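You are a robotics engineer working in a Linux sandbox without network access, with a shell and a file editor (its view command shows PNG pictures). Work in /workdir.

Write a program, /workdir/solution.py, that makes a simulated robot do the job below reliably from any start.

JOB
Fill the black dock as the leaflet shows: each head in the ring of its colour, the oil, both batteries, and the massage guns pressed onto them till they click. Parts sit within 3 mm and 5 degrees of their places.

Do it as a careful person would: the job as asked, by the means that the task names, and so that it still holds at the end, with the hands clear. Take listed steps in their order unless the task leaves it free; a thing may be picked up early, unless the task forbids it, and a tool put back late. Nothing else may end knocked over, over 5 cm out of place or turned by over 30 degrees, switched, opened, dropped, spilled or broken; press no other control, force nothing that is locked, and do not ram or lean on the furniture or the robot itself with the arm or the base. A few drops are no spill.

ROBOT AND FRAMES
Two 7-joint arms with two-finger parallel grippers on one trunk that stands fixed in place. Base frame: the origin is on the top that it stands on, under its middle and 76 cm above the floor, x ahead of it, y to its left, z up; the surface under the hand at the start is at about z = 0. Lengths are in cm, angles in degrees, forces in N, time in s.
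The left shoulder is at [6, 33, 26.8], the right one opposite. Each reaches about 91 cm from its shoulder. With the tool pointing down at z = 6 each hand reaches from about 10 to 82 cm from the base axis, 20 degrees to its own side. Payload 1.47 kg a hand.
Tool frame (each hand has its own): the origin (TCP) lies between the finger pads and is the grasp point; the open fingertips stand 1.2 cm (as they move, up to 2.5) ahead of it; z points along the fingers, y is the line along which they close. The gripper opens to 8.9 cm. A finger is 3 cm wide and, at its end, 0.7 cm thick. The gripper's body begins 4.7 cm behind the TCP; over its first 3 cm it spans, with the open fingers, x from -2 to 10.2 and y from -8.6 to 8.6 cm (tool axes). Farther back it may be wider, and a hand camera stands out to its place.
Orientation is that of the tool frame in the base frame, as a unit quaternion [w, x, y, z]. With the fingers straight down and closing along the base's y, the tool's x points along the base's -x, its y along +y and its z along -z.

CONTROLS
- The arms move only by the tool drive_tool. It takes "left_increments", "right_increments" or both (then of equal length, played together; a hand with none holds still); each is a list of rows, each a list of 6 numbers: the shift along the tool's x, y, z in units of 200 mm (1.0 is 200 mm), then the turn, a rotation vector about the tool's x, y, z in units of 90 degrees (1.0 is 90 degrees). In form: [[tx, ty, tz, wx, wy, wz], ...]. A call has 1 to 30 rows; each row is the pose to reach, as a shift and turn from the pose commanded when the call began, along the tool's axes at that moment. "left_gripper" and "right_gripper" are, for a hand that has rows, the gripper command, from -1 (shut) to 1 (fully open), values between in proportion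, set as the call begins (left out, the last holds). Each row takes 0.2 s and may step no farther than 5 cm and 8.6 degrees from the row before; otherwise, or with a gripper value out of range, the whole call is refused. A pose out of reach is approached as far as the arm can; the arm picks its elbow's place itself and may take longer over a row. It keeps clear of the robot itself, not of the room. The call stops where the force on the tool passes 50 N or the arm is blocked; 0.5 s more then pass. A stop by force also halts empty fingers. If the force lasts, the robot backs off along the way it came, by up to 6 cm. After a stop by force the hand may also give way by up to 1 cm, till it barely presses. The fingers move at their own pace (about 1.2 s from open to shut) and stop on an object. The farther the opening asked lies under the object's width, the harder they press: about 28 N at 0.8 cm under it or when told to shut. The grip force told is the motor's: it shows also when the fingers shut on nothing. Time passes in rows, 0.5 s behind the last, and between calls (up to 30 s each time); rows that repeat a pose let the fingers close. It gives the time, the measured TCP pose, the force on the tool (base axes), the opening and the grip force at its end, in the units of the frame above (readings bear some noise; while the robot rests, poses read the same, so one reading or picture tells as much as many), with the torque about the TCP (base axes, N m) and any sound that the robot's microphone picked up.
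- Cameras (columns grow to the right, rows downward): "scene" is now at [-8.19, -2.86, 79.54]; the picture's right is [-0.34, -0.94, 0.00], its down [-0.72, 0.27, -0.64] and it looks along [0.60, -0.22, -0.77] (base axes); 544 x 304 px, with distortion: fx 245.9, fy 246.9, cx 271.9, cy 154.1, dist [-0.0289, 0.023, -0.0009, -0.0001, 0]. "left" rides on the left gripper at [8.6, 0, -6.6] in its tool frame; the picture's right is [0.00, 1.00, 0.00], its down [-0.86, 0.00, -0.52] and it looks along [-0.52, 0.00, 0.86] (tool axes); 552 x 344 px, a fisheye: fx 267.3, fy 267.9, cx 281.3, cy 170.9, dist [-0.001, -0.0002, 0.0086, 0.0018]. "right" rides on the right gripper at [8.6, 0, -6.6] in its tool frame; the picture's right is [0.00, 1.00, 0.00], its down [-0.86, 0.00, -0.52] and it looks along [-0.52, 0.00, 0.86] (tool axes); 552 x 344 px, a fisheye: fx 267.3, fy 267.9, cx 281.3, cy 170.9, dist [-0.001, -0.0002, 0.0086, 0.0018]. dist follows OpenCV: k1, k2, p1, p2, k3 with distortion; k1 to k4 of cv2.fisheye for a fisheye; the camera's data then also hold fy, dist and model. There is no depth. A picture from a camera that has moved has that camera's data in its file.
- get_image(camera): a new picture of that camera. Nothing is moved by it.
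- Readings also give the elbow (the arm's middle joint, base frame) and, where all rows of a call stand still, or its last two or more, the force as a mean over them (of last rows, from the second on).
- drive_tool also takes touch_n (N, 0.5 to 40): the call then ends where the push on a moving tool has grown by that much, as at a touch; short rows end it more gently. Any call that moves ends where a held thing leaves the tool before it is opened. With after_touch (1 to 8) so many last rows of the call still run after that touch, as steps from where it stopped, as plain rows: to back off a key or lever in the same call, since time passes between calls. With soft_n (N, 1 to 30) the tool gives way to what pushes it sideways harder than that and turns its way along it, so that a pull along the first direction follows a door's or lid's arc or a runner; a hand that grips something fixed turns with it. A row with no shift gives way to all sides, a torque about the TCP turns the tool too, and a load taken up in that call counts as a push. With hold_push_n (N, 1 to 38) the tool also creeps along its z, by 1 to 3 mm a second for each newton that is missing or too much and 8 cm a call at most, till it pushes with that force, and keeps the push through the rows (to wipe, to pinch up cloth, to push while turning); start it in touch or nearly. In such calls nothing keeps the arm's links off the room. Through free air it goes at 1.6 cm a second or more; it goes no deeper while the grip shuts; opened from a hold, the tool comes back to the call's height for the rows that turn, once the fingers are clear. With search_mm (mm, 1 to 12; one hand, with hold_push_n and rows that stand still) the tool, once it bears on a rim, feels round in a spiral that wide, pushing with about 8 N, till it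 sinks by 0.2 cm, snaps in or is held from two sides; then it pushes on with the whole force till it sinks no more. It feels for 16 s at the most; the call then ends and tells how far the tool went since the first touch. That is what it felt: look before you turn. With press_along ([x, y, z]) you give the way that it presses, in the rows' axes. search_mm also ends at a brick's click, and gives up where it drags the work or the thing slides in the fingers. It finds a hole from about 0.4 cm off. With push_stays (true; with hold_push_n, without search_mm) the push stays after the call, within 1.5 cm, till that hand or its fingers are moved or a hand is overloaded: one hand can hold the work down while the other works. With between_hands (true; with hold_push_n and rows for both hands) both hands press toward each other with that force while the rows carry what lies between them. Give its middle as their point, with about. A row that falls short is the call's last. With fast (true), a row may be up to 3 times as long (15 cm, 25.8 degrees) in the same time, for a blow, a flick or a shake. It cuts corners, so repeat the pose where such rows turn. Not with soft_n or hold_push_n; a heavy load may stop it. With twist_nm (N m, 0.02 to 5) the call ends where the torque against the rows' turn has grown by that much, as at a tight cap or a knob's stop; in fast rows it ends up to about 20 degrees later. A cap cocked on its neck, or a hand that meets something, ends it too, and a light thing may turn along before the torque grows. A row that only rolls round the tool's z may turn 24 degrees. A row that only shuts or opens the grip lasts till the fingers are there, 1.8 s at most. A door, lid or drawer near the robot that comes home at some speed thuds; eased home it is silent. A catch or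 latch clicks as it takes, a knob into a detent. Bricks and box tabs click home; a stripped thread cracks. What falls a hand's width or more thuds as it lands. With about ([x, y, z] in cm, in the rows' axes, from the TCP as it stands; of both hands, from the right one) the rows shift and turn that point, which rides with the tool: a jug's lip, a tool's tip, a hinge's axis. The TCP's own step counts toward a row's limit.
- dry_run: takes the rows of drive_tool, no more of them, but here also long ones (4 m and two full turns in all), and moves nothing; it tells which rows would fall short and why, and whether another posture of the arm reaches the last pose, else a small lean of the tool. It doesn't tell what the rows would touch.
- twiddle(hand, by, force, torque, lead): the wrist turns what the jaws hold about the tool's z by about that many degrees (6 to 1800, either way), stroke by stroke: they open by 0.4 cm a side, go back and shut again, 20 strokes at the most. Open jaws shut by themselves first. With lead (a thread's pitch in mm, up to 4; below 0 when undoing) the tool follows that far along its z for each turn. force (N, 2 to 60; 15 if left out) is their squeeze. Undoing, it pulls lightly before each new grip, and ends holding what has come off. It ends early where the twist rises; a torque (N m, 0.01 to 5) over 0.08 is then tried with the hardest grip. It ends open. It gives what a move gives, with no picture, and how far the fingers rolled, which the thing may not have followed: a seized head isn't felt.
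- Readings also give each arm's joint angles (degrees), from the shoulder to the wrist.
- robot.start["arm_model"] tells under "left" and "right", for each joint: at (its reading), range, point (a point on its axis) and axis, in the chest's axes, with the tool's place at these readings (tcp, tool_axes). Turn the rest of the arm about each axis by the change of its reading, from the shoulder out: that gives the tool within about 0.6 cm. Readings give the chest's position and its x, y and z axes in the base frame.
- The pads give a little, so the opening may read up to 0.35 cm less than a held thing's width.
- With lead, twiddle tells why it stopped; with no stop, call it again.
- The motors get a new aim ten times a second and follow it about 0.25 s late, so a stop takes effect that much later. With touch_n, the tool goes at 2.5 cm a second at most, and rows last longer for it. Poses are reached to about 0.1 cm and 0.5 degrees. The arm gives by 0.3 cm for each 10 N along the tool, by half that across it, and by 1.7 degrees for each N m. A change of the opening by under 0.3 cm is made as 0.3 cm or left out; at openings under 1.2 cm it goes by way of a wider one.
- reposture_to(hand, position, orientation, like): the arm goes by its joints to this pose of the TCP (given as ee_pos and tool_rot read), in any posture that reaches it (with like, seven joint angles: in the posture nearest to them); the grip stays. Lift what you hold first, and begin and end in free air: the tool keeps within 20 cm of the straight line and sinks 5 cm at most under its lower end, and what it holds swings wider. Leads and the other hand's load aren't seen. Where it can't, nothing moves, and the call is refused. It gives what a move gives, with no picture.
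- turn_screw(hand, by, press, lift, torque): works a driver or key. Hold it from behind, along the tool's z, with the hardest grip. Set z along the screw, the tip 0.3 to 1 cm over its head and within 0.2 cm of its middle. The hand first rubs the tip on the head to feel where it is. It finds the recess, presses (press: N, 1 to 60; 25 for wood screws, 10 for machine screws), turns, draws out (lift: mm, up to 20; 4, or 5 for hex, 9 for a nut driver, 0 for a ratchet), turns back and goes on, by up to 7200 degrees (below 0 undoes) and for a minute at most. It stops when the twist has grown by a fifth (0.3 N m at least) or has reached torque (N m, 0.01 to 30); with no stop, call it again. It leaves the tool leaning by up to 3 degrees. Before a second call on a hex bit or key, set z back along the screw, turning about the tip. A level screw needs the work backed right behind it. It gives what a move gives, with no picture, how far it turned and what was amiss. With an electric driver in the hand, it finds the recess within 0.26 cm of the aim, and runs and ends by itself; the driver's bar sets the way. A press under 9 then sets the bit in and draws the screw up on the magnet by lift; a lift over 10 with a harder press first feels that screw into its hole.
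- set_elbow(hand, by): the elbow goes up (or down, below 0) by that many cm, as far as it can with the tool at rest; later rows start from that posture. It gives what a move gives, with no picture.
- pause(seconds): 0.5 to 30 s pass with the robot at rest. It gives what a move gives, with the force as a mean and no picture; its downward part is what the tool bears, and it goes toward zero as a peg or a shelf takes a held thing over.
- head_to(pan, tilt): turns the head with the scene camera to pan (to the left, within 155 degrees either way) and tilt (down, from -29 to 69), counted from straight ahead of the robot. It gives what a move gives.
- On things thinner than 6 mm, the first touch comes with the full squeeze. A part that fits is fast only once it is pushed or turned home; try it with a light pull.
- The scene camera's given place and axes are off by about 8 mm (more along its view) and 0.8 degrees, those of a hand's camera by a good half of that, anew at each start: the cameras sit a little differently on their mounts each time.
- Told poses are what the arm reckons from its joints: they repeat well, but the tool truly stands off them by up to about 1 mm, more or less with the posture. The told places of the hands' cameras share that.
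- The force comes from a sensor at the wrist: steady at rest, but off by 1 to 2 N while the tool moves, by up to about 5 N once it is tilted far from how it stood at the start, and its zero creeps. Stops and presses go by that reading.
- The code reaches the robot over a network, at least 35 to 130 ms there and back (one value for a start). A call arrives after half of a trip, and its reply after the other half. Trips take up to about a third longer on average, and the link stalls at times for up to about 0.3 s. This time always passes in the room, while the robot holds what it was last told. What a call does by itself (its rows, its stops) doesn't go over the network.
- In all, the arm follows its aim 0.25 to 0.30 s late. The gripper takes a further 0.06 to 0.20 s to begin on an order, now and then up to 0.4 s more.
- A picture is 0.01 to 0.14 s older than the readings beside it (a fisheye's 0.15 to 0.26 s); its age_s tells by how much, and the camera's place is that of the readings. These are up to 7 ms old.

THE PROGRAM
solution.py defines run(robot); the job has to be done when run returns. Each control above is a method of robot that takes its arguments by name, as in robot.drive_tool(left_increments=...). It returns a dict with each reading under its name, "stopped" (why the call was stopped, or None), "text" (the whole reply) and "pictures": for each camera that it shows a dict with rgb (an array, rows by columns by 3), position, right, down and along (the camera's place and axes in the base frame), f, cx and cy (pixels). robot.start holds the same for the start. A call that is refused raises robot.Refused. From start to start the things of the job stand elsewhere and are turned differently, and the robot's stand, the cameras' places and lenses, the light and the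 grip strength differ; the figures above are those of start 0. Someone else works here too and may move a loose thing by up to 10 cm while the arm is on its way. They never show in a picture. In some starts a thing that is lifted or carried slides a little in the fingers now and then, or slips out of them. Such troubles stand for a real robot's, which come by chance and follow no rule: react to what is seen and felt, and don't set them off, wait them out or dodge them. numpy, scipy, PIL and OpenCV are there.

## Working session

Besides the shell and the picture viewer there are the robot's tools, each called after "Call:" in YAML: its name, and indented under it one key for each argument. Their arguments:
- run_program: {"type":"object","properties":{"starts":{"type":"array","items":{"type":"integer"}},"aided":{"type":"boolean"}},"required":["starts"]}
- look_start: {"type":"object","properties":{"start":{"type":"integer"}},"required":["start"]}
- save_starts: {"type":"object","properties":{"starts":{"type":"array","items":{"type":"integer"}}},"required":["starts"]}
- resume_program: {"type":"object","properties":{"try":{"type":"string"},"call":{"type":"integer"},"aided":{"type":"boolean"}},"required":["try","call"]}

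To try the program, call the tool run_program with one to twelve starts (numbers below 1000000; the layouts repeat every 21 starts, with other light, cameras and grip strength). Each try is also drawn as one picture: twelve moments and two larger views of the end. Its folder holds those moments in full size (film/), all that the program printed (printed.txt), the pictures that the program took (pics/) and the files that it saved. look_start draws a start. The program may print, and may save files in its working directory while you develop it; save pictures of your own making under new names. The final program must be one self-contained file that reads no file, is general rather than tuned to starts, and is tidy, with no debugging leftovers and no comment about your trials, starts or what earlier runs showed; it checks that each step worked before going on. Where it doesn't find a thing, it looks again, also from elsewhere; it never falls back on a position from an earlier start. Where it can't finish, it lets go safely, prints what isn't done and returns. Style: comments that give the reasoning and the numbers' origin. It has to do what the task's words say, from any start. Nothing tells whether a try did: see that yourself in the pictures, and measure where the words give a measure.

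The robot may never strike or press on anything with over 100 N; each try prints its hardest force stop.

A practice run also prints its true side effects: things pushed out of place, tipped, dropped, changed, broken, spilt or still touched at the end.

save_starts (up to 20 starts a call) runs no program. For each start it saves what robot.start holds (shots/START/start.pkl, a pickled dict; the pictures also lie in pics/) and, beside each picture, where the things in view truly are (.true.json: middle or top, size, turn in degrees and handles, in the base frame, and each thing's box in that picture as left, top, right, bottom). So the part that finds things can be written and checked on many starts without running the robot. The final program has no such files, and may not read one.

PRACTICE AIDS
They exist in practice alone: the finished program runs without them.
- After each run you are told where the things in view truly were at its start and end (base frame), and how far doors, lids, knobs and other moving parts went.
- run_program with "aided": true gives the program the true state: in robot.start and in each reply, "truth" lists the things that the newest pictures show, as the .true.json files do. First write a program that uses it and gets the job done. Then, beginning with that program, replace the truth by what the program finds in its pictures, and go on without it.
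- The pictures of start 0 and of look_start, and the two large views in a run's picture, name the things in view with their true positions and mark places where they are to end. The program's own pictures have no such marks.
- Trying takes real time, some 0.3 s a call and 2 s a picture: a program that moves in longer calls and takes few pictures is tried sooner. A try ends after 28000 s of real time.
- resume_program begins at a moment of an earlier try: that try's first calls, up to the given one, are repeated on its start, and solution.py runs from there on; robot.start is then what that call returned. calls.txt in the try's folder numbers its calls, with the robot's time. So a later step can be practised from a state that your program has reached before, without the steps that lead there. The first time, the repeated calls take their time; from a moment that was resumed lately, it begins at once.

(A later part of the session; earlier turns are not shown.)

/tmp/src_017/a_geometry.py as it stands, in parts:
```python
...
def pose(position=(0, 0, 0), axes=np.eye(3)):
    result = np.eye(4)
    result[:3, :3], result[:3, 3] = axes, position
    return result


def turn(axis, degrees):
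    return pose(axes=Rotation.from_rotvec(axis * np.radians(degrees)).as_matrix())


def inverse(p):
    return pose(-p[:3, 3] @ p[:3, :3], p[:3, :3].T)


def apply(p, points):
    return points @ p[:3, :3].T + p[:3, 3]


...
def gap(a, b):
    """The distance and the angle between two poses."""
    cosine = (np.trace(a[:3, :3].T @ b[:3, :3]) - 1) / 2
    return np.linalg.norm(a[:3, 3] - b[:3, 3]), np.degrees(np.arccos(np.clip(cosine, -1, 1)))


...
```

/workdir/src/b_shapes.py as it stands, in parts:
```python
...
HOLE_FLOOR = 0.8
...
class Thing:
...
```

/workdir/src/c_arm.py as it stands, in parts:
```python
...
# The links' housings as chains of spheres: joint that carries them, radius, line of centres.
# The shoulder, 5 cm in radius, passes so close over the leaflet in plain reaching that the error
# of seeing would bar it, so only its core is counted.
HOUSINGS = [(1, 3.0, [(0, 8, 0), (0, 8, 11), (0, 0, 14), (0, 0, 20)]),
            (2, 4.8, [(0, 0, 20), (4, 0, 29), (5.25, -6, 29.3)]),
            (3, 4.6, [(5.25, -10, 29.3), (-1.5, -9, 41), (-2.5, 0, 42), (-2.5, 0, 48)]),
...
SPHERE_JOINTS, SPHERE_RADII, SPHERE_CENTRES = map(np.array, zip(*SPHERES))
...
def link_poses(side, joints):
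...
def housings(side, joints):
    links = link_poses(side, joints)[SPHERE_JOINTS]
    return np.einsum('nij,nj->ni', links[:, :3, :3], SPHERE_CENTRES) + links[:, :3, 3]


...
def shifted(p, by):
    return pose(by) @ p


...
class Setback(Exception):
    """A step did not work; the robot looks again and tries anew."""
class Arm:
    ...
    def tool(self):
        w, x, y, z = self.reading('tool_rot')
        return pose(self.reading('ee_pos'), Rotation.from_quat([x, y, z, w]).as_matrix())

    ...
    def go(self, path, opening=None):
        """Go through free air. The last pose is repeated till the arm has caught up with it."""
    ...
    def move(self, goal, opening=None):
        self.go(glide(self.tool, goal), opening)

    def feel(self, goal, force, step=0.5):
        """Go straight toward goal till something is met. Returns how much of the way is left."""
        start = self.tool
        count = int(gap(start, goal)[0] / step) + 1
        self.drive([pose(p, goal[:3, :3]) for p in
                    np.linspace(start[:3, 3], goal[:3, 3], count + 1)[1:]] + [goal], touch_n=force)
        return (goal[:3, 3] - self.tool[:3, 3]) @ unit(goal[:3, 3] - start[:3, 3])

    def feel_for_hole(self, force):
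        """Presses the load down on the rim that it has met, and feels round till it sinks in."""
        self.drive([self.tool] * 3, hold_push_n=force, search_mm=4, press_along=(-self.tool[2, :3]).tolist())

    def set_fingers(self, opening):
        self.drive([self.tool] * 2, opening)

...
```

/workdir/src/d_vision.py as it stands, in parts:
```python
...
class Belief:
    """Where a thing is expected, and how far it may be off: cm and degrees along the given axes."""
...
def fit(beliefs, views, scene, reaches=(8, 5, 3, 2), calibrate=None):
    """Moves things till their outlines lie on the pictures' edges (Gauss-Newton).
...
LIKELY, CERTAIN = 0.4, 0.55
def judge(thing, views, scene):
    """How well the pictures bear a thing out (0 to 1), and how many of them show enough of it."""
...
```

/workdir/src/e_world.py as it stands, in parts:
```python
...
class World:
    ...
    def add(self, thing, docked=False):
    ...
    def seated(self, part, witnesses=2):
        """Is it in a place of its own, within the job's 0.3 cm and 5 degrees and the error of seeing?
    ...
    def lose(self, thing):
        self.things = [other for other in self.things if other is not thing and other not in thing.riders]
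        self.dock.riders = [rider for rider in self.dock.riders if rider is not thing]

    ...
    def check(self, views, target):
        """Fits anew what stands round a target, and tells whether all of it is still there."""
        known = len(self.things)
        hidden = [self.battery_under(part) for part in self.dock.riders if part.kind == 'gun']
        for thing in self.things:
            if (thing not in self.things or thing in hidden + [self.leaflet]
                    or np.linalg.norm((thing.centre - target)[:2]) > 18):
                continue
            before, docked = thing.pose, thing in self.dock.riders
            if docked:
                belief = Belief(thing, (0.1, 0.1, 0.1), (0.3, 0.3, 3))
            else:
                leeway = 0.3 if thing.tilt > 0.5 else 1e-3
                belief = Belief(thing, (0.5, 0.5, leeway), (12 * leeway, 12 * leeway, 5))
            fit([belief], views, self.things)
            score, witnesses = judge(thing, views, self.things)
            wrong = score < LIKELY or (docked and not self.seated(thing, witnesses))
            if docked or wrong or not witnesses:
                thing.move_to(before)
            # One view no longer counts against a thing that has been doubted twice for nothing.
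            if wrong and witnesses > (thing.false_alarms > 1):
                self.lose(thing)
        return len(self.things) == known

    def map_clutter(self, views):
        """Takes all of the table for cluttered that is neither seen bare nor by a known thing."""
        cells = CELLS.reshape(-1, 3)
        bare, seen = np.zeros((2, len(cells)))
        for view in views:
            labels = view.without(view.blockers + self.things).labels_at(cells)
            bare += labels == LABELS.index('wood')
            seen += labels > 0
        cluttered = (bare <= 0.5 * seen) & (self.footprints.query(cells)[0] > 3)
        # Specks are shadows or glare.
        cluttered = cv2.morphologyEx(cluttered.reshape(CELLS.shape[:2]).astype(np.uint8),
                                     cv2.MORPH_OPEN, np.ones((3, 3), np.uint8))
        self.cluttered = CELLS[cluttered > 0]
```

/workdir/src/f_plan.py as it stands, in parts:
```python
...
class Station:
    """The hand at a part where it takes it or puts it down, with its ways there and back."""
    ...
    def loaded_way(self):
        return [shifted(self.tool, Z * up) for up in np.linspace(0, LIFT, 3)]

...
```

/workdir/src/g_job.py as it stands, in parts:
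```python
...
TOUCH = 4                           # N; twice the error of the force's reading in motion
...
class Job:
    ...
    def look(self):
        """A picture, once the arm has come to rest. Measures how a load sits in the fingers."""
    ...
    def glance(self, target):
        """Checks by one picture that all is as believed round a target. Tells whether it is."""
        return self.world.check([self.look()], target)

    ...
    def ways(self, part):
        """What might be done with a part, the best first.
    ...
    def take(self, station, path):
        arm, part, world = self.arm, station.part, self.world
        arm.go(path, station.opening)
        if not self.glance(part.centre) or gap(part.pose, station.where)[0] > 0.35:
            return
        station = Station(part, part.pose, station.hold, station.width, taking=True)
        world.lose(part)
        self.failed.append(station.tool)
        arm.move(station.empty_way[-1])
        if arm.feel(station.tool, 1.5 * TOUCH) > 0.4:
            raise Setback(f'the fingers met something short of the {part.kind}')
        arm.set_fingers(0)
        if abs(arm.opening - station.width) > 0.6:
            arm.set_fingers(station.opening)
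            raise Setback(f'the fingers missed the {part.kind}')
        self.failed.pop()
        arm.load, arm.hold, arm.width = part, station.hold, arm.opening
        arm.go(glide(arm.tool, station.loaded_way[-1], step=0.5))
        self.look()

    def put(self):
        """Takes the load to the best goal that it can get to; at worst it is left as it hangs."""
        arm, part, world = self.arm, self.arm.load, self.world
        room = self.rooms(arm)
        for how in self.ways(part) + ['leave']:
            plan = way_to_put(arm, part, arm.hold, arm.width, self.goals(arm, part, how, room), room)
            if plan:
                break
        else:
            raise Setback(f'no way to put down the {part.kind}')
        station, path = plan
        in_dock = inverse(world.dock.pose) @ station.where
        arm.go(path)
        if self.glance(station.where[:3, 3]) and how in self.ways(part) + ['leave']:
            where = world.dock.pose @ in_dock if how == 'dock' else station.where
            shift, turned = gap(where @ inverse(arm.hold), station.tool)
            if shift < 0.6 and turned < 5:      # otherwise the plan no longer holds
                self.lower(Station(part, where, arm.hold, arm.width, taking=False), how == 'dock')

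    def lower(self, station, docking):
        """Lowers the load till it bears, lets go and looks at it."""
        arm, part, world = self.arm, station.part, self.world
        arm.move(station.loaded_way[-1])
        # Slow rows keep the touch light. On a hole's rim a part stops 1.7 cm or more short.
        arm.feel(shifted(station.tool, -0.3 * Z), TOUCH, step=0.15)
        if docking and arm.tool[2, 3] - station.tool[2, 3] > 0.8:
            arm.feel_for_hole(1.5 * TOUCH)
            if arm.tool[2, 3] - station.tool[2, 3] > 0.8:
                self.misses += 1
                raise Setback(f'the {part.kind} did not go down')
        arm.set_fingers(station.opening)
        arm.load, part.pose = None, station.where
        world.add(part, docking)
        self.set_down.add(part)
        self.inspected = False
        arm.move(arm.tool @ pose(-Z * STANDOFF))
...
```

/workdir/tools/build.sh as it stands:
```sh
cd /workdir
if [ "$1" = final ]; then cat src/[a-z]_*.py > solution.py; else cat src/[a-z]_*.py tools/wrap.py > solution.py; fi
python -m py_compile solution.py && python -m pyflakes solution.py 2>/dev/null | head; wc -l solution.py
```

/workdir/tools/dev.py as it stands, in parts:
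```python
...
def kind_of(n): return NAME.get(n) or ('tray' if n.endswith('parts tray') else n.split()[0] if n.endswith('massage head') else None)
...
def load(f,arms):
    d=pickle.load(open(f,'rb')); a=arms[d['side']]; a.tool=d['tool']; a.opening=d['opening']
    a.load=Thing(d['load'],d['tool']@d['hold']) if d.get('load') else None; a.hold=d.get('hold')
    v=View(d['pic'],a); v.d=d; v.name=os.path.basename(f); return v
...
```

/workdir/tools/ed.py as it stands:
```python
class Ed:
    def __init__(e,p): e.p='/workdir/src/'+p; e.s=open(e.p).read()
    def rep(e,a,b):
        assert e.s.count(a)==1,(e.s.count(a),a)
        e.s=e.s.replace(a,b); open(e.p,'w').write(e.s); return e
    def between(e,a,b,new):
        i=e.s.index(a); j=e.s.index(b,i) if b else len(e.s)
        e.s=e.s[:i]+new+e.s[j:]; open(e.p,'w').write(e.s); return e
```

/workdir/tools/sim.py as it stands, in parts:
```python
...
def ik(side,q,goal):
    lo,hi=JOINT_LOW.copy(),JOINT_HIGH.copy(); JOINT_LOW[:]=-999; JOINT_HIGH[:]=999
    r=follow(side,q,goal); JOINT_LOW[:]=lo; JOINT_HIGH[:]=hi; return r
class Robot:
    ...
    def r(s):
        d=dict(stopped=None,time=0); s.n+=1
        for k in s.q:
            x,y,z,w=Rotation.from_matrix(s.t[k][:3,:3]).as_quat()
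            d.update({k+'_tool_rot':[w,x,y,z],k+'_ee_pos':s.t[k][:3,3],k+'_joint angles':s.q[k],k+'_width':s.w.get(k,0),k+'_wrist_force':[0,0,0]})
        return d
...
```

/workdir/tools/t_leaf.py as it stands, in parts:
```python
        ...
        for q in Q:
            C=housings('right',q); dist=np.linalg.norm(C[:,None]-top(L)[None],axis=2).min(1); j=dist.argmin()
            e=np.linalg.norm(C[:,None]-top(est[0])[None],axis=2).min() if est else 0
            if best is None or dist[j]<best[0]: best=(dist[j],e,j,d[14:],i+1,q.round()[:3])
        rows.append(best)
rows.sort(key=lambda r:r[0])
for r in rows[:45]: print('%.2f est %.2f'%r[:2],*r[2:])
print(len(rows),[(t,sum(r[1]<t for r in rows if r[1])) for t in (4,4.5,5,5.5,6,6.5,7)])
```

```bash
cd /workdir; cat > /tmp/t6.py <<'E'
exec(open('/workdir/tools/dev.py').read())
top=lambda P:apply(P,np.c_[np.linspace(-21,21,85),np.full(85,6.2),np.full(85,26.5)])
for run,n in [('019_start13',51),('017_start13',51),('019_start28',20),('019_start28',21),('019_start28',22)]:
    A,B=[pickle.load(open('/workdir/runs/%s/p_%03d.pkl'%(run,k),'rb')) for k in (n,n+1)]
    u=[u for u in pickle.load(open('/workdir/runs/%s/p_001.pkl'%run,'rb'))['truth'] if kind_of(u['name'])=='leaflet'][0]; L=pose((*u['centre'][:2],0))@turn(Z,u['yaw'])
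    print(run,n,A['joints'].round(),B['joints'].round(),A['tool'][:3,3],B['tool'][:3,3],B['tool'][:3,2], [ (x['centre'],x['yaw']) for D in (A,B) for x in D['truth'] if kind_of(x['name'])=='leaflet'])
    q=B['joints']; Lk=link_poses('right',q)
    for j in (1,2):
        P=apply(inverse(Lk[j]),top(L)); k=np.argsort(np.hypot(P[:,0],np.maximum(abs(P[:,1]-4)-4,0)))[0]; print('  link',j,P[::8].round(1).tolist()[:4] , P[k])
    C=housings('right',q); T=Thing('leaflet',L); d=cKDTree(T.points).query(C)[0]-SPHERE_RADII; print('  ',d.round(1))
E
python /tmp/t6.py; grep -n "" runs/019_start13/calls.txt | sed -n '219,226p'
```

```text
019_start13 51 [ -2.   2.   2. 132.  -0.  47. -87.] [   7.   63.   23.   52.   14.   99. -134.] [ 49.92 -32.95  13.34] [55.63 -3.15  9.67] [-0.65  0.32 -0.69] [([25.2, -16.3, 13.3], 83.0), ([27.4, -16.3, 13.3], 87.0)]
  link 1 [[4.8, -4.7, 8.7], [5.3, -0.8, 9.6], [5.8, 3.0, 10.5], [6.2, 6.9, 11.4]] [ 5.3  -0.84  9.6 ]
  link 2 [[2.6, -6.2, 8.7], [4.6, -2.8, 9.6], [6.5, 0.6, 10.5], [8.4, 4.0, 11.4]] [ 4.57 -2.82  9.6 ]
   [ 9.7  6.9  4.6  3.6  3.6  3.4  3.6  4.1  4.1  5.4  6.9  8.6  6.8  8.9 11.2 13.8 13.8 14.1 14.5 14.8 15.7 19.5 23.2 27.  27.  26.9 26.9 26.8 26.8 27.8 28.7 29.7 30.1 32.5 34.4 35.3 36.2 36.3 36.5
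 36.9 36.9 34.3 31.7 29.1]
017_start13 51 [ -1.   2.   1. 132.   0.  47. -87.] [   7.   62.   22.   52.   14.   99. -134.] [ 49.93 -33.05  13.36] [55.57 -3.19  9.58] [-0.65  0.32 -0.69] [([25.2, -16.3, 13.3], 83.0), ([26.4, -16.3, 13.3], 85.0)]
  link 1 [[4.9, -4.7, 8.7], [5.3, -0.8, 9.6], [5.8, 3.0, 10.5], [6.2, 6.9, 11.4]] [ 5.32 -0.84  9.59]
  link 2 [[2.7, -6.2, 8.7], [4.6, -2.8, 9.6], [6.5, 0.6, 10.5], [8.4, 4.0, 11.4]] [ 4.6  -2.79  9.59]
   [ 9.7  6.9  4.6  3.6  3.6  3.5  3.6  4.1  4.1  5.4  7.   8.6  6.8  8.9 11.2 13.8 13.8 14.1 14.5 14.9 15.7 19.5 23.3 27.  27.  26.9 26.9 26.8 26.8 27.8 28.7 29.7 30.1 32.4 34.4 35.2 36.2 36.3 36.5
 36.8 36.8 34.3 31.7 29.1]
019_start28 20 [ 10.  18.   4. 110.  -2.  52.  16.] [ -2.  59.  37.  66.  16.  54. -90.] [ 57.45 -19.43  13.35] [67.91  4.01 12.2 ] [-0.11  0.7  -0.71] [([28.4, -13.9, 13.3], 73.0)]
  link 1 [[5.6, 1.1, 8.7], [6.1, 5.0, 9.6], [6.6, 8.9, 10.5], [7.2, 12.7, 11.4]] [5.55 1.14 8.68]
  link 2 [[5.1, -2.5, 8.7], [7.9, 0.3, 9.6], [10.6, 3.0, 10.5], [13.4, 5.8, 11.4]] [ 5.11 -2.46  8.68]
   [ 8.7  6.1  4.2  3.8  3.8  3.9  4.3  5.1  5.1  6.5  8.1  9.8  8.  10.1 12.5 15.  15.  15.2 15.5 15.9 16.8 19.8 22.9 26.  26.  25.9 25.8 25.7 25.7 26.2 26.7 27.2 27.6 28.7 29.9 30.1 31.5 32.8 34.1
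 35.4 35.4 33.5 31.5 29.6]
019_start28 21 [ -2.  59.  37.  66.  16.  54. -90.] [  4.  62.  37.  62.  15.  52. -88.] [67.91  4.01 12.2 ] [67.22  8.81 11.24] [-0.11  0.7  -0.7 ] []
  link 1 [[5.1, 0.1, 9.0], [5.8, 3.9, 10.3], [6.4, 7.6, 11.6], [7.1, 11.3, 12.8]] [5.09 0.13 9.03]
  link 2 [[4.1, -3.0, 9.0], [6.9, -0.4, 10.3], [9.7, 2.2, 11.6], [12.5, 4.8, 12.8]] [ 4.15 -2.96  9.03]
   [ 9.4  6.7  4.6  3.7  3.7  3.5  3.7  4.3  4.3  5.7  7.3  9.   7.2  9.2 11.4 13.7 13.7 14.  14.4 14.8 15.7 18.7 21.6 24.6 24.6 24.4 24.2 24.  24.  24.4 24.9 25.3 25.7 26.7 27.7 28.  29.1 30.6 31.9
 33.2 33.2 31.3 29.3 27.4]
019_start28 22 [  4.  62.  37.  62.  15.  52. -88.] [ 31.  -7. -33. 153. -84.  40. 129.] [67.22  8.81 11.24] [ 45.4  -43.14  11.18] [ 0.35 -0.61 -0.71] [([29.5, -14.3, 13.3], 73.0)]
  link 1 [[9.2, -4.6, -1.5], [12.1, -1.9, -1.8], [15.1, 0.8, -2.2], [18.0, 3.5, -2.6]] [ 9.18 -4.59 -1.47]
  link 2 [[10.2, 1.1, -1.5], [11.2, 4.9, -1.8], [12.3, 8.8, -2.2], [13.3, 12.6, -2.6]] [10.21  1.08 -1.47]
   [12.5 13.4 15.  17.1 17.1 16.3 15.9 15.9 15.9 17.6 19.3 21.1 19.3 21.6 24.  26.6 26.6 26.8 27.1 27.5 28.8 26.  23.7 22.  22.  21.  20.3 20.  20.  18.7 17.4 16.2 16.6 15.6 15.9 17.2 13.1 13.  12.8
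 12.7 12.7 12.9 13.  13.2]
219:219 540.0 s pause
220:220 540.2 s get_image
221:221 548.4 s drive_tool
222:222 549.5 s pause
223:223 549.7 s get_image
224:224 551.3 s drive_tool
225:225 555.1 s drive_tool
226:226 556.8 s drive_tool
```

```bash
cd /workdir; python - <<'E'
s=open('tools/t_leaf.py').read()
s=s.replace("C=housings('right',q); dist=","C=apply(link_poses('right',q)[1],np.array([(0,y,z) for y,z in [(0,5),(0,7),(0,9),(0,11),(0,13),(0,16),(3,6),(3,9),(3,12)]],float)); dist=")
s=s.replace("q.round()[:3])","q.round()[:3],apply(inverse(link_poses('right',q)[1]),top(L)[np.linalg.norm(C[j]-top(L),axis=1).argmin()]))").replace('rows[:45]','rows[:24]')
open('/tmp/t7.py','w').write(s)
E
python /tmp/t7.py
```

```text
4.53 est 5.12 2 019_start28 21 [ 5. 66. 36.] [4.52 0.01 9.33]
5.09 est 5.65 2 019_start28 22 [ 4. 62. 37.] [5.09 0.13 9.03]
5.40 est 5.63 2 019_start13 52 [ 7. 63. 23.] [ 5.3  -0.84  9.6 ]
5.41 est 5.64 2 017_start13 52 [ 7. 62. 22.] [ 5.32 -0.84  9.59]
6.10 est 5.46 1 019_start41 20 [35. 56.  4.] [ 5.63 -2.17  7.88]
6.33 est 6.50 2 020_start32 50 [20. 56. 33.] [ 6.18 -1.34  8.74]
6.37 est 6.53 2 019_start28 52 [27. 59. 26.] [ 5.74 -2.78  8.98]
6.43 est 5.79 1 019_start41 21 [35. 53.  4.] [ 6.03 -2.16  7.58]
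6.43 est 5.52 6 019_start41 16 [-20.  47.  -3.] [5.21 6.67 5.17]
6.49 est 7.68 6 019_start28 17 [-20.  50.  -3.] [6.27 4.3  7.05]
6.65 est 6.82 2 020_start32 51 [19. 54. 36.] [ 6.54 -1.11  8.51]
6.67 est 5.78 6 019_start41 17 [-20.  44.  -3.] [5.47 6.67 4.91]
6.74 est 6.98 6 020_start32 19 [-15.  50. -14.] [6.54 4.1  7.23]
6.76 est 7.89 6 019_start28 18 [-20.  48.  -3.] [6.6  4.25 6.77]
6.76 est 6.98 2 017_start13 53 [ 7. 54. 22.] [ 6.71 -0.8   8.67]
6.82 est 6.01 6 019_start41 12 [-13.  42.  -3.] [6.23 5.67 5.25]
6.82 est 7.00 2 019_start28 53 [27. 56. 26.] [ 6.21 -2.8   8.65]
6.82 est 7.04 2 019_start13 53 [ 7. 53. 23.] [ 6.77 -0.7   8.63]
6.94 est 6.22 6 019_start41 43 [-3. 42. 28.] [6.84 4.15 5.86]
7.05 est 7.29 6 020_start32 20 [-15.  46. -14.] [6.91 4.14 6.86]
7.10 est 6.27 1 019_start41 33 [17. 46. 16.] [7.04 0.89 6.93]
7.11 est 6.31 6 019_start41 13 [-13.  39.  -4.] [6.5  5.66 4.91]
7.15 est 6.32 1 019_start41 11 [17. 46. 36.] [7.09 0.94 6.88]
7.19 est 6.46 6 019_start41 24 [-5. 40. -4.] [7.01 4.48 5.41]
1906 [(4, np.int64(0)), (4.5, np.int64(0)), (5, np.int64(0)), (5.5, np.int64(2)), (6, np.int64(8)), (6.5, np.int64(15)), (7, np.int64(27))]
```

```bash
cd /workdir; python - <<'E'
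exec(open('/workdir/tools/ed.py').read())
Ed('c_arm.py').rep('''# The shoulder, 5 cm in radius, passes so close over the leaflet in plain reaching that the error
# of seeing would bar it, so only its core is counted.
HOUSINGS = [(1, 3.0, [(0, 8, 0), (0, 8, 11), (0, 0, 14), (0, 0, 20)]),
''','''# In long reaches the first two pass close over the leaflet.
HOUSINGS = [(1, 3.0, [(0, 8, 0), (0, 8, 11)]),
            (1, 5.1, [(0, 0, 4), (0, 0, 12), (0, 0, 20)]),
''')
Ed('e_world.py').rep('''            if wrong and witnesses > (thing.false_alarms > 1):
                self.lose(thing)
        return len(self.things) == known
''','''            if wrong and witnesses > (thing.false_alarms > 1):
                self.lose(thing)
            elif witnesses > 1 and thing in self.loose_parts and self.seated(thing):
                self.lose(thing)
                self.add(thing, docked=True)
        return len(self.things) >= known

    def aim(self, view):
        """Fits the dock to a view from over a hole, and tells whether it is still there.

        Just a corner of it may show, but that is the one that matters, and the camera's errors
        are then the same for the hole as for the load.
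        """
        fit([Belief(self.dock, (0.1, 0.1, 1e-3), (1e-3, 1e-3, 0.3))], [view], self.things, (4, 3, 2))
        if judge(self.dock, [view], self.things)[0] < LIKELY and self.dock.false_alarms < 2:
            self.lose(self.dock)
        return self.dock in self.things
''')
Ed('g_job.py').between('''        arm.go(path)
        if self.glance(station.where''','''        arm.set_fingers(station.opening)
        arm.load, part.pose = None''','''        arm.go(path)
        view, docking = self.look(), how == 'dock'
        if (world.check([view], station.where[:3, 3]) and (not docking or world.aim(view))
                and how in self.ways(part) + ['leave']):
            where = world.dock.pose @ in_dock if docking else station.where
            shift, turned = gap(where @ inverse(arm.hold), station.tool)
            if shift < 0.6 and turned < 5:      # otherwise the plan no longer holds
                self.lower(Station(part, where, arm.hold, arm.width, taking=False), docking)

    def lower(self, station, docking):
        """Lowers the load till it bears, lets go and looks at it."""
        arm, part, world = self.arm, station.part, self.world
        arm.move(station.loaded_way[-1])
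        # Slow rows keep the touch light. On a hole's rim a part stops 1.7 cm or more short, and
        # beside the dock it goes too deep.
        arm.feel(shifted(station.tool, -HOLE_FLOOR * Z), TOUCH, step=0.15)
        if docking and arm.tool[2, 3] - station.tool[2, 3] > 1.2:
            arm.feel_for_hole(1.5 * TOUCH)
        if docking and not -0.5 < arm.tool[2, 3] - station.tool[2, 3] < 0.8:
            self.misses += 1
            world.lose(world.dock)
            raise Setback(f'the {part.kind} did not go into its place')
''')
E
cat tools/sim.py
```

```text
exec(open('/workdir/tools/dev.py').read())
import json
def truth(s):
    seen={}
    for c in ['scene','right','left']:
        for t in json.load(open(f'/workdir/shots/{s}/pics/000_{c}.true.json'))['things']:
            k=kind_of(t['name'])
            if k: seen[k,tuple(t['centre'])]=t
    T=[]
    for (k,_),t in seen.items():
        sh=SHAPES[k]
        if t.get('tilt'):
            if s in(2,14,16): p=[u.pose for u in loadn('016_start%d'%s,16).things if u.kind=='gun' and u.tilt>20][0]
            else: p=pose(t['centre'])@turn(Z,t['yaw'])@turn(Y,t['tilt'])@turn(Z,180)@pose(-sh.centre)
        else: p=pose(t['centre'])@turn(Z,t['yaw'])@pose(-sh.centre*[1,1,0]-[0,0,t['size'][2]/2])
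        if k=='tray': p[2,3]=0
        if k=='leaflet': p=p@pose((0,-1.7,0))
        T.append(Thing(k,p))
    if s==16: T=loadn('016_start16',12).things
    if not any(t.kind=='leaflet' for t in T): T.append(Thing('leaflet',pose((26,-10,0))@turn(Z,90)))
    return T
CLUT=pickle.load(open('/workdir/runs/016_start14/p_016.pkl','rb'))['cluttered']
def ik(side,q,goal):
    lo,hi=JOINT_LOW.copy(),JOINT_HIGH.copy(); JOINT_LOW[:]=-999; JOINT_HIGH[:]=999
    r=follow(side,q,goal); JOINT_LOW[:]=lo; JOINT_HIGH[:]=hi; return r
class Robot:
    class Refused(Exception): pass
    def __init__(s):
        s.q={}; s.t={}; s.w={}; s.n=0
        for side in SHOULDERS: s.reposture_to(side); s.w[side]=8.9
        s.start=s.r()
    def r(s):
        d=dict(stopped=None,time=0); s.n+=1
        for k in s.q:
            x,y,z,w=Rotation.from_matrix(s.t[k][:3,:3]).as_quat()
            d.update({k+'_tool_rot':[w,x,y,z],k+'_ee_pos':s.t[k][:3,3],k+'_joint angles':s.q[k],k+'_width':s.w.get(k,0),k+'_wrist_force':[0,0,0]})
        return d
    def reposture_to(s,hand,**k):
        q=np.array(Arm.HOMES[hand][1],float); s.t[hand]=hand_pose(Arm.HOMES[hand][0],180); s.q[hand]=ik(hand,q,glide(link_poses(hand,q)[-1]@STRETCHED_TOOL,s.t[hand]))[-1]; return s.r()
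    def pause(s,**k): return s.r()
    def set_elbow(s,hand,by):
        el=lambda q:apply(link_poses(hand,q)[3],JOINT_POINTS[3])[2]
        for _ in range(30):
            best=s.q[hand]
            for d in(-3,3):
                q=ik(hand,s.q[hand]+np.eye(7)[2]*d,[s.t[hand]])
                if q and el(q[0])>el(best)+.03: best=q[0]
            if best is s.q[hand]: break
            s.q[hand]=best
        return s.r()
    def drive_tool(s,**k):
        side='left' if 'left_increments' in k else 'right'; rows=np.array(k[side+'_increments'])*([20]*3+[np.pi/2]*3)
        path=list(s.t[side]@nudge(rows))
        for a,b in zip([s.t[side]]+path,path):
            if gap(a,b)[0]>5 or gap(a,b)[1]>8.6: raise s.Refused('row too long %s'%(gap(a,b),))
        for p in path:
            q=ik(side,s.q[side],[p])
            if q: s.q[side],s.t[side]=q[0],p
        if side+'_gripper' in k: s.w[side]=max((k[side+'_gripper']+1)/2*8.9,s.between)
        return s.r()
    between=0
def desc(t): return '(%.0f,%.0f) y%.0f l%.0f%s'%(*t[:2,3],yaw_and_lean(t)[0],lean_of(t),'^' if t[2,0]>.1 else 'v' if t[2,0]<-.1 else '')
def depth(st): return fingertip(st.width)-apply(st.hold,Z*[h for h,_,w in CONTACTS[st.part.kind] if w==st.width][0])[2]
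class SimJob(Job):
    def __init__(s,T):
        s.robot=Robot(); Job.__init__(s,s.robot); w=s.world; w.everything=list(T); w.things=list(T); w.cluttered=CLUT; s.trace=[]
        w.dock=[t for t in T if t.kind=='dock'][0]; w.leaflet=[t for t in T if t.kind=='leaflet'][0]; s.right.calibrated=s.left.calibrated=True
    def look(s):
        if s.arm.load: s.arm.load.pose=s.arm.tool@s.arm.hold
    def glance(s,t): s.look(); return True
    def survey(s):
        for t in s.lost: s.world.add(t)
    def inspect(s): s.inspected=True
    def press(s,i): s.clicked.add(i)
    def take(s,st,path):
        s.robot.between=st.width; s.trace.append('%s d%.1f %s %s c%.1f'%(st.part.kind,depth(st),s.arm.side[0],desc(st.tool),st.clearance(s.rooms(s.arm,st.part).others))); Job.take(s,st,path)
    def lower(s,st,docking):
        s.trace[-1]+=' -> %s%s c%.1f q%s'%('DOCK' if docking else 'stand' if st.where[2,2]>.9 else 'lay',desc(st.tool),st.clearance(s.rooms(s.arm).others),s.arm.joints[[2,4,5]].round()); Job.lower(s,st,docking); s.robot.between=0
    def go(s,until=None,most=3):
        bad=0
        while s.task is not None and (until is None or s.task==until) and bad<most:
            try: s.step(); s.upset_before=False
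            except s.upsets as u: s.trace.append('!! %s'%u); bad+=1; s.recover(); s.upset_before=True
if __name__=='__main__':
  for s in map(int,sys.argv[1:]):
    j=SimJob(truth(s)); t0=time.time(); j.go()
    print('%d %.0fs undone %s'%(s,time.time()-t0,j.undone),' '.join(t[:3]+t.split()[1][1:] for t in j.trace if t[0]!='!'),*[t for t in j.trace if t[0]=='!' or 'DOCK' not in t or ' l (' in t or 'c0.' in t[:t.index('->')][-6:-2]+'' and float(t[:t.index('->')].split('c')[-1])<.6 or any(' l%d'%k in t for k in range(20,100))],sep='\n    ',flush=True)
def from_saved(run,n):
    D=pickle.load(open(glob.glob('/workdir/runs/%s*'%run)[0]+'/p_%03d.pkl'%n,'rb')); T=[Thing(k,p) for k,p,_ in D['things']]
    j=SimJob(T); j.world.dock.riders=[t for t,(k,p,r) in zip(T,D['things']) if r]; j.world.cluttered=D['cluttered']
    s=D['side']; j.robot.q[s],j.robot.t[s],j.robot.w[s]=D['joints'],D['tool'],D['opening']; j.arm=getattr(j,s); j.arm.call('pause')
    if D['load']: j.arm.load,j.arm.hold,j.arm.width=Thing(D['load'],D['tool']@D['hold']),D['hold'],D['opening']
    return j
```

```bash
cd /workdir; python - <<'E'
exec(open('/workdir/tools/ed.py').read())
Ed('e_world.py').rep("        known = len(self.things)\n","        known = self.things\n").rep("return len(self.things) >= known","return all(thing in self.things for thing in known)").rep("""        for thing in self.things:
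            if (thing not in self.things or thing in hidden""","""        for thing in known:
            if (thing not in self.things or thing in hidden""")
s=open('tools/sim.py').read()
s=s.replace("s.right.calibrated=s.left.calibrated=True","s.right.calibrated=s.left.calibrated=True; w.check=w.aim=lambda *a:True")
s=s.replace("        for p in path:\n            q=ik(","        if 'touch_n' in k and s.lowering: path=[p for p in path if p[2,3]>s.lowering-.1]\n        for p in path:\n            q=ik(")
s=s.replace("    between=0\n","    between=lowering=0\n")
s=s.replace("Job.lower(s,st,docking); s.robot.between=0","s.robot.lowering=st.tool[2,3]; Job.lower(s,st,docking); s.robot.between=s.robot.lowering=0")
s=s.replace("            if s.robot","            if s.robot").replace("        if 'touch_n' in k and s.lowering: path=[p for p in path if p[2,3]>s.lowering-.1]\n","        if 'touch_n' in k and s.lowering and any(p[2,3]<s.lowering-.1 for p in path):\n            for p in path:\n                q=ik(side,s.q[side],[p])\n                if q and p[2,3]>s.lowering-.1: s.q[side],s.t[side]=q[0],p\n            return dict(s.r(),stopped='touch')\n")
open('tools/sim.py','w').write(s)
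E
sh tools/build.sh; export OMP_NUM_THREADS=1; (timeout 570 python tools/sim.py 0 1 2 3 4 5 6 7 8 9 2>&1 | cut -c1-200) > /tmp/s1.txt & (timeout 570 python tools/sim.py 20 13 10 11 12 14 15 16 17 18 19 2>&1 | cut -c1-200) > /tmp/s2.txt; wait; grep -v "c1.. ->\|flat d1.2 r\|battery d1.2 r" /tmp/s1.txt /tmp/s2.txt -h
```

```text
2009 solution.py
0 41s undone []
    cus1.9 wed2.6 gun1.9 for1.9 bul1.2 fla1.2 bal1.9 oil2.6 bat1.2 bat1.2 gun2.6 gun2.6
    gun d1.9 r (53,3) y-86 l15v c0.8 -> stand(42,-8) y-150 l15v c1.6 q[19. -3. 66.]
1 74s undone []
    gun2.6 cus1.9 wed2.6 for1.9 bul1.2 fla1.2 bal1.9 oil2.6 bat1.2 bat1.2 gun2.6 gun2.6
2 34s undone []
    cus1.9 wed2.6 for1.9 bul1.2 fla1.2 bal1.9 oil2.6 bat1.2 bat1.2 gun1.2 gun0.8 gun2.6
    ball d1.9 r (65,0) y-178 l0 c0.5 -> DOCK(66,-28) y-169 l0 c0.9 q[ 1. -1. 54.]
    gun d1.2 r (54,2) y-176 l14^ c0.3 -> lay(45,-42) y-120 l15^ c0.9 q[-11.  28.  34.]
3 50s undone []
    cus1.2 wed2.6 gun2.6 for2.6 for1.9 bul1.2 fla1.2 bal1.9 oil2.6 bat1.2 bat2.6 bat0.7 gun2.6 gun2.6
4 52s undone []
    cus0.8 wed2.6 gun2.6 for1.9 bul1.2 fla1.2 bal1.9 oil2.6 bat1.2 bat1.2 gun2.6 gun2.6
5 47s undone []
    cus1.2 wed2.6 gun2.6 for1.9 bul1.2 fla0.7 bal1.9 oil2.6 bat1.2 bat1.2 gun2.6 gun2.6
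    fork d1.9 r (66,2) y170 l15^ c0.2 -> DOCK(60,-34) y175 l15^ c0.9 q[ 1. -3. 25.]
6 52s undone []
    cus1.2 wed2.6 for1.9 bul1.2 fla1.2 bal1.9 oil2.6 bat1.2 bat1.2 gun0.8 gun2.6
    gun d0.8 r (54,5) y-30 l32^ c0.1 -> DOCK(50,-11) y-90 l60v c0.6 q[ -8. -35. 101.]
7 71s undone []
    cus1.2 wed2.6 gun2.6 for0.8 bul1.2 fla1.2 bal1.9 oil2.6 bat1.2 bat1.2 gun2.6 gun2.6
8 70s undone []
    cus1.2 wed2.6 for1.9 bul1.2 fla1.2 bal1.9 oil2.6 bat1.2 bat1.2 gun2.6 gun2.6
9 46s undone []
    cus1.2 wed2.6 gun2.6 for1.9 bul1.2 fla1.2 bal1.9 oil2.6 bat1.2 bat1.2 gun2.6 gun2.6
20 57s undone []
    cus1.2 wed2.6 for1.2 bul1.2 fla1.2 bal1.9 oil2.6 bat1.2 bat2.6 bat1.2 gun2.6 gun2.6
13 33s undone []
    cus1.9 wed2.6 for1.9 bul1.2 fla1.2 bal1.9 oil2.6 bat1.2 bat1.2 gun0.8 gun2.6
    gun d0.8 r (51,-1) y-26 l32^ c0.2 -> DOCK(51,-16) y-94 l60v c0.6 q[-17. -31.  96.]
10 45s undone []
    cus1.2 wed2.6 for1.9 bul1.2 fla0.7 bal1.9 oil2.6 bat1.2 bat1.2 gun2.6 gun2.6
11 115s undone []
    cus1.2 wed2.6 for1.9 bul1.2 fla1.2 bal1.9 oil2.6 bat1.2 bat1.2 gun2.6 gun2.6
    cushion d1.2 r (66,-49) y-152 l15^ c0.5 -> DOCK(49,-18) y-167 l15^ c0.9 q[17. -5. 21.]
12 40s undone []
    cus1.2 wed2.6 for1.9 bul1.2 fla1.2 bal1.9 oil2.6 bat1.2 bat1.2 gun2.6 gun2.6
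    cushion d1.2 r (65,-52) y-163 l15^ c0.4 -> DOCK(63,-18) y-172 l15^ c0.9 q[ 2. -5. 29.]
14 33s undone []
    cus1.9 wed2.6 for1.9 bul1.2 fla1.2 bal1.9 oil2.6 bat1.2 bat1.2 gun0.5 gun1.2 gun2.6
    gun d0.5 r (59,4) y-119 l12^ c0.1 -> lay(40,14) y-60 l15^ c1.6 q[36. -7. 41.]
    gun d1.2 r (41,13) y-60 l30^ c0.7 -> DOCK(52,-12) y-94 l60v c0.6 q[ -7. -34. 104.]
15 46s undone []
    cus1.9 wed2.6 gun1.9 for1.9 bul1.2 fla1.2 bal1.9 oil2.6 bat1.2 bat2.6 bat1.2 gun2.6 gun2.6
16 40s undone []
    cus1.9 wed2.6 for1.9 bul1.2 fla1.2 bal1.9 oil2.6 bat1.2 bat2.6 bat1.2 gun0.7 gun1.2 gun2.6
    battery d2.6 l (57,21) y177 l0 c0.9 -> stand(46,4) y150 l0 c1.6 q[ 23. -10.  42.]
    gun d0.7 r (55,7) y160 l2 c0.5 -> lay(44,-3) y150 l0 c1.6 q[-0.  0. 41.]
    gun d1.2 r (44,-4) y-30 l30^ c0.7 -> DOCK(55,-12) y-85 l60v c0.6 q[ -7. -40.  98.]
17 39s undone []
    cus1.2 wed2.6 for1.9 bul1.2 fla1.2 bal1.9 oil2.6 bat1.2 bat1.2 gun2.6 gun2.6
18 63s undone []
    cus1.9 wed2.6 for1.9 bul1.2 fla1.2 bal1.9 oil2.6 bat1.2 bat1.2 gun2.6 gun2.6
19 44s undone []
    cus1.2 wed2.6 gun2.6 for1.9 bul1.2 fla1.2 bal1.9 oil2.6 bat1.2 bat1.2 gun2.6 gun2.6
```

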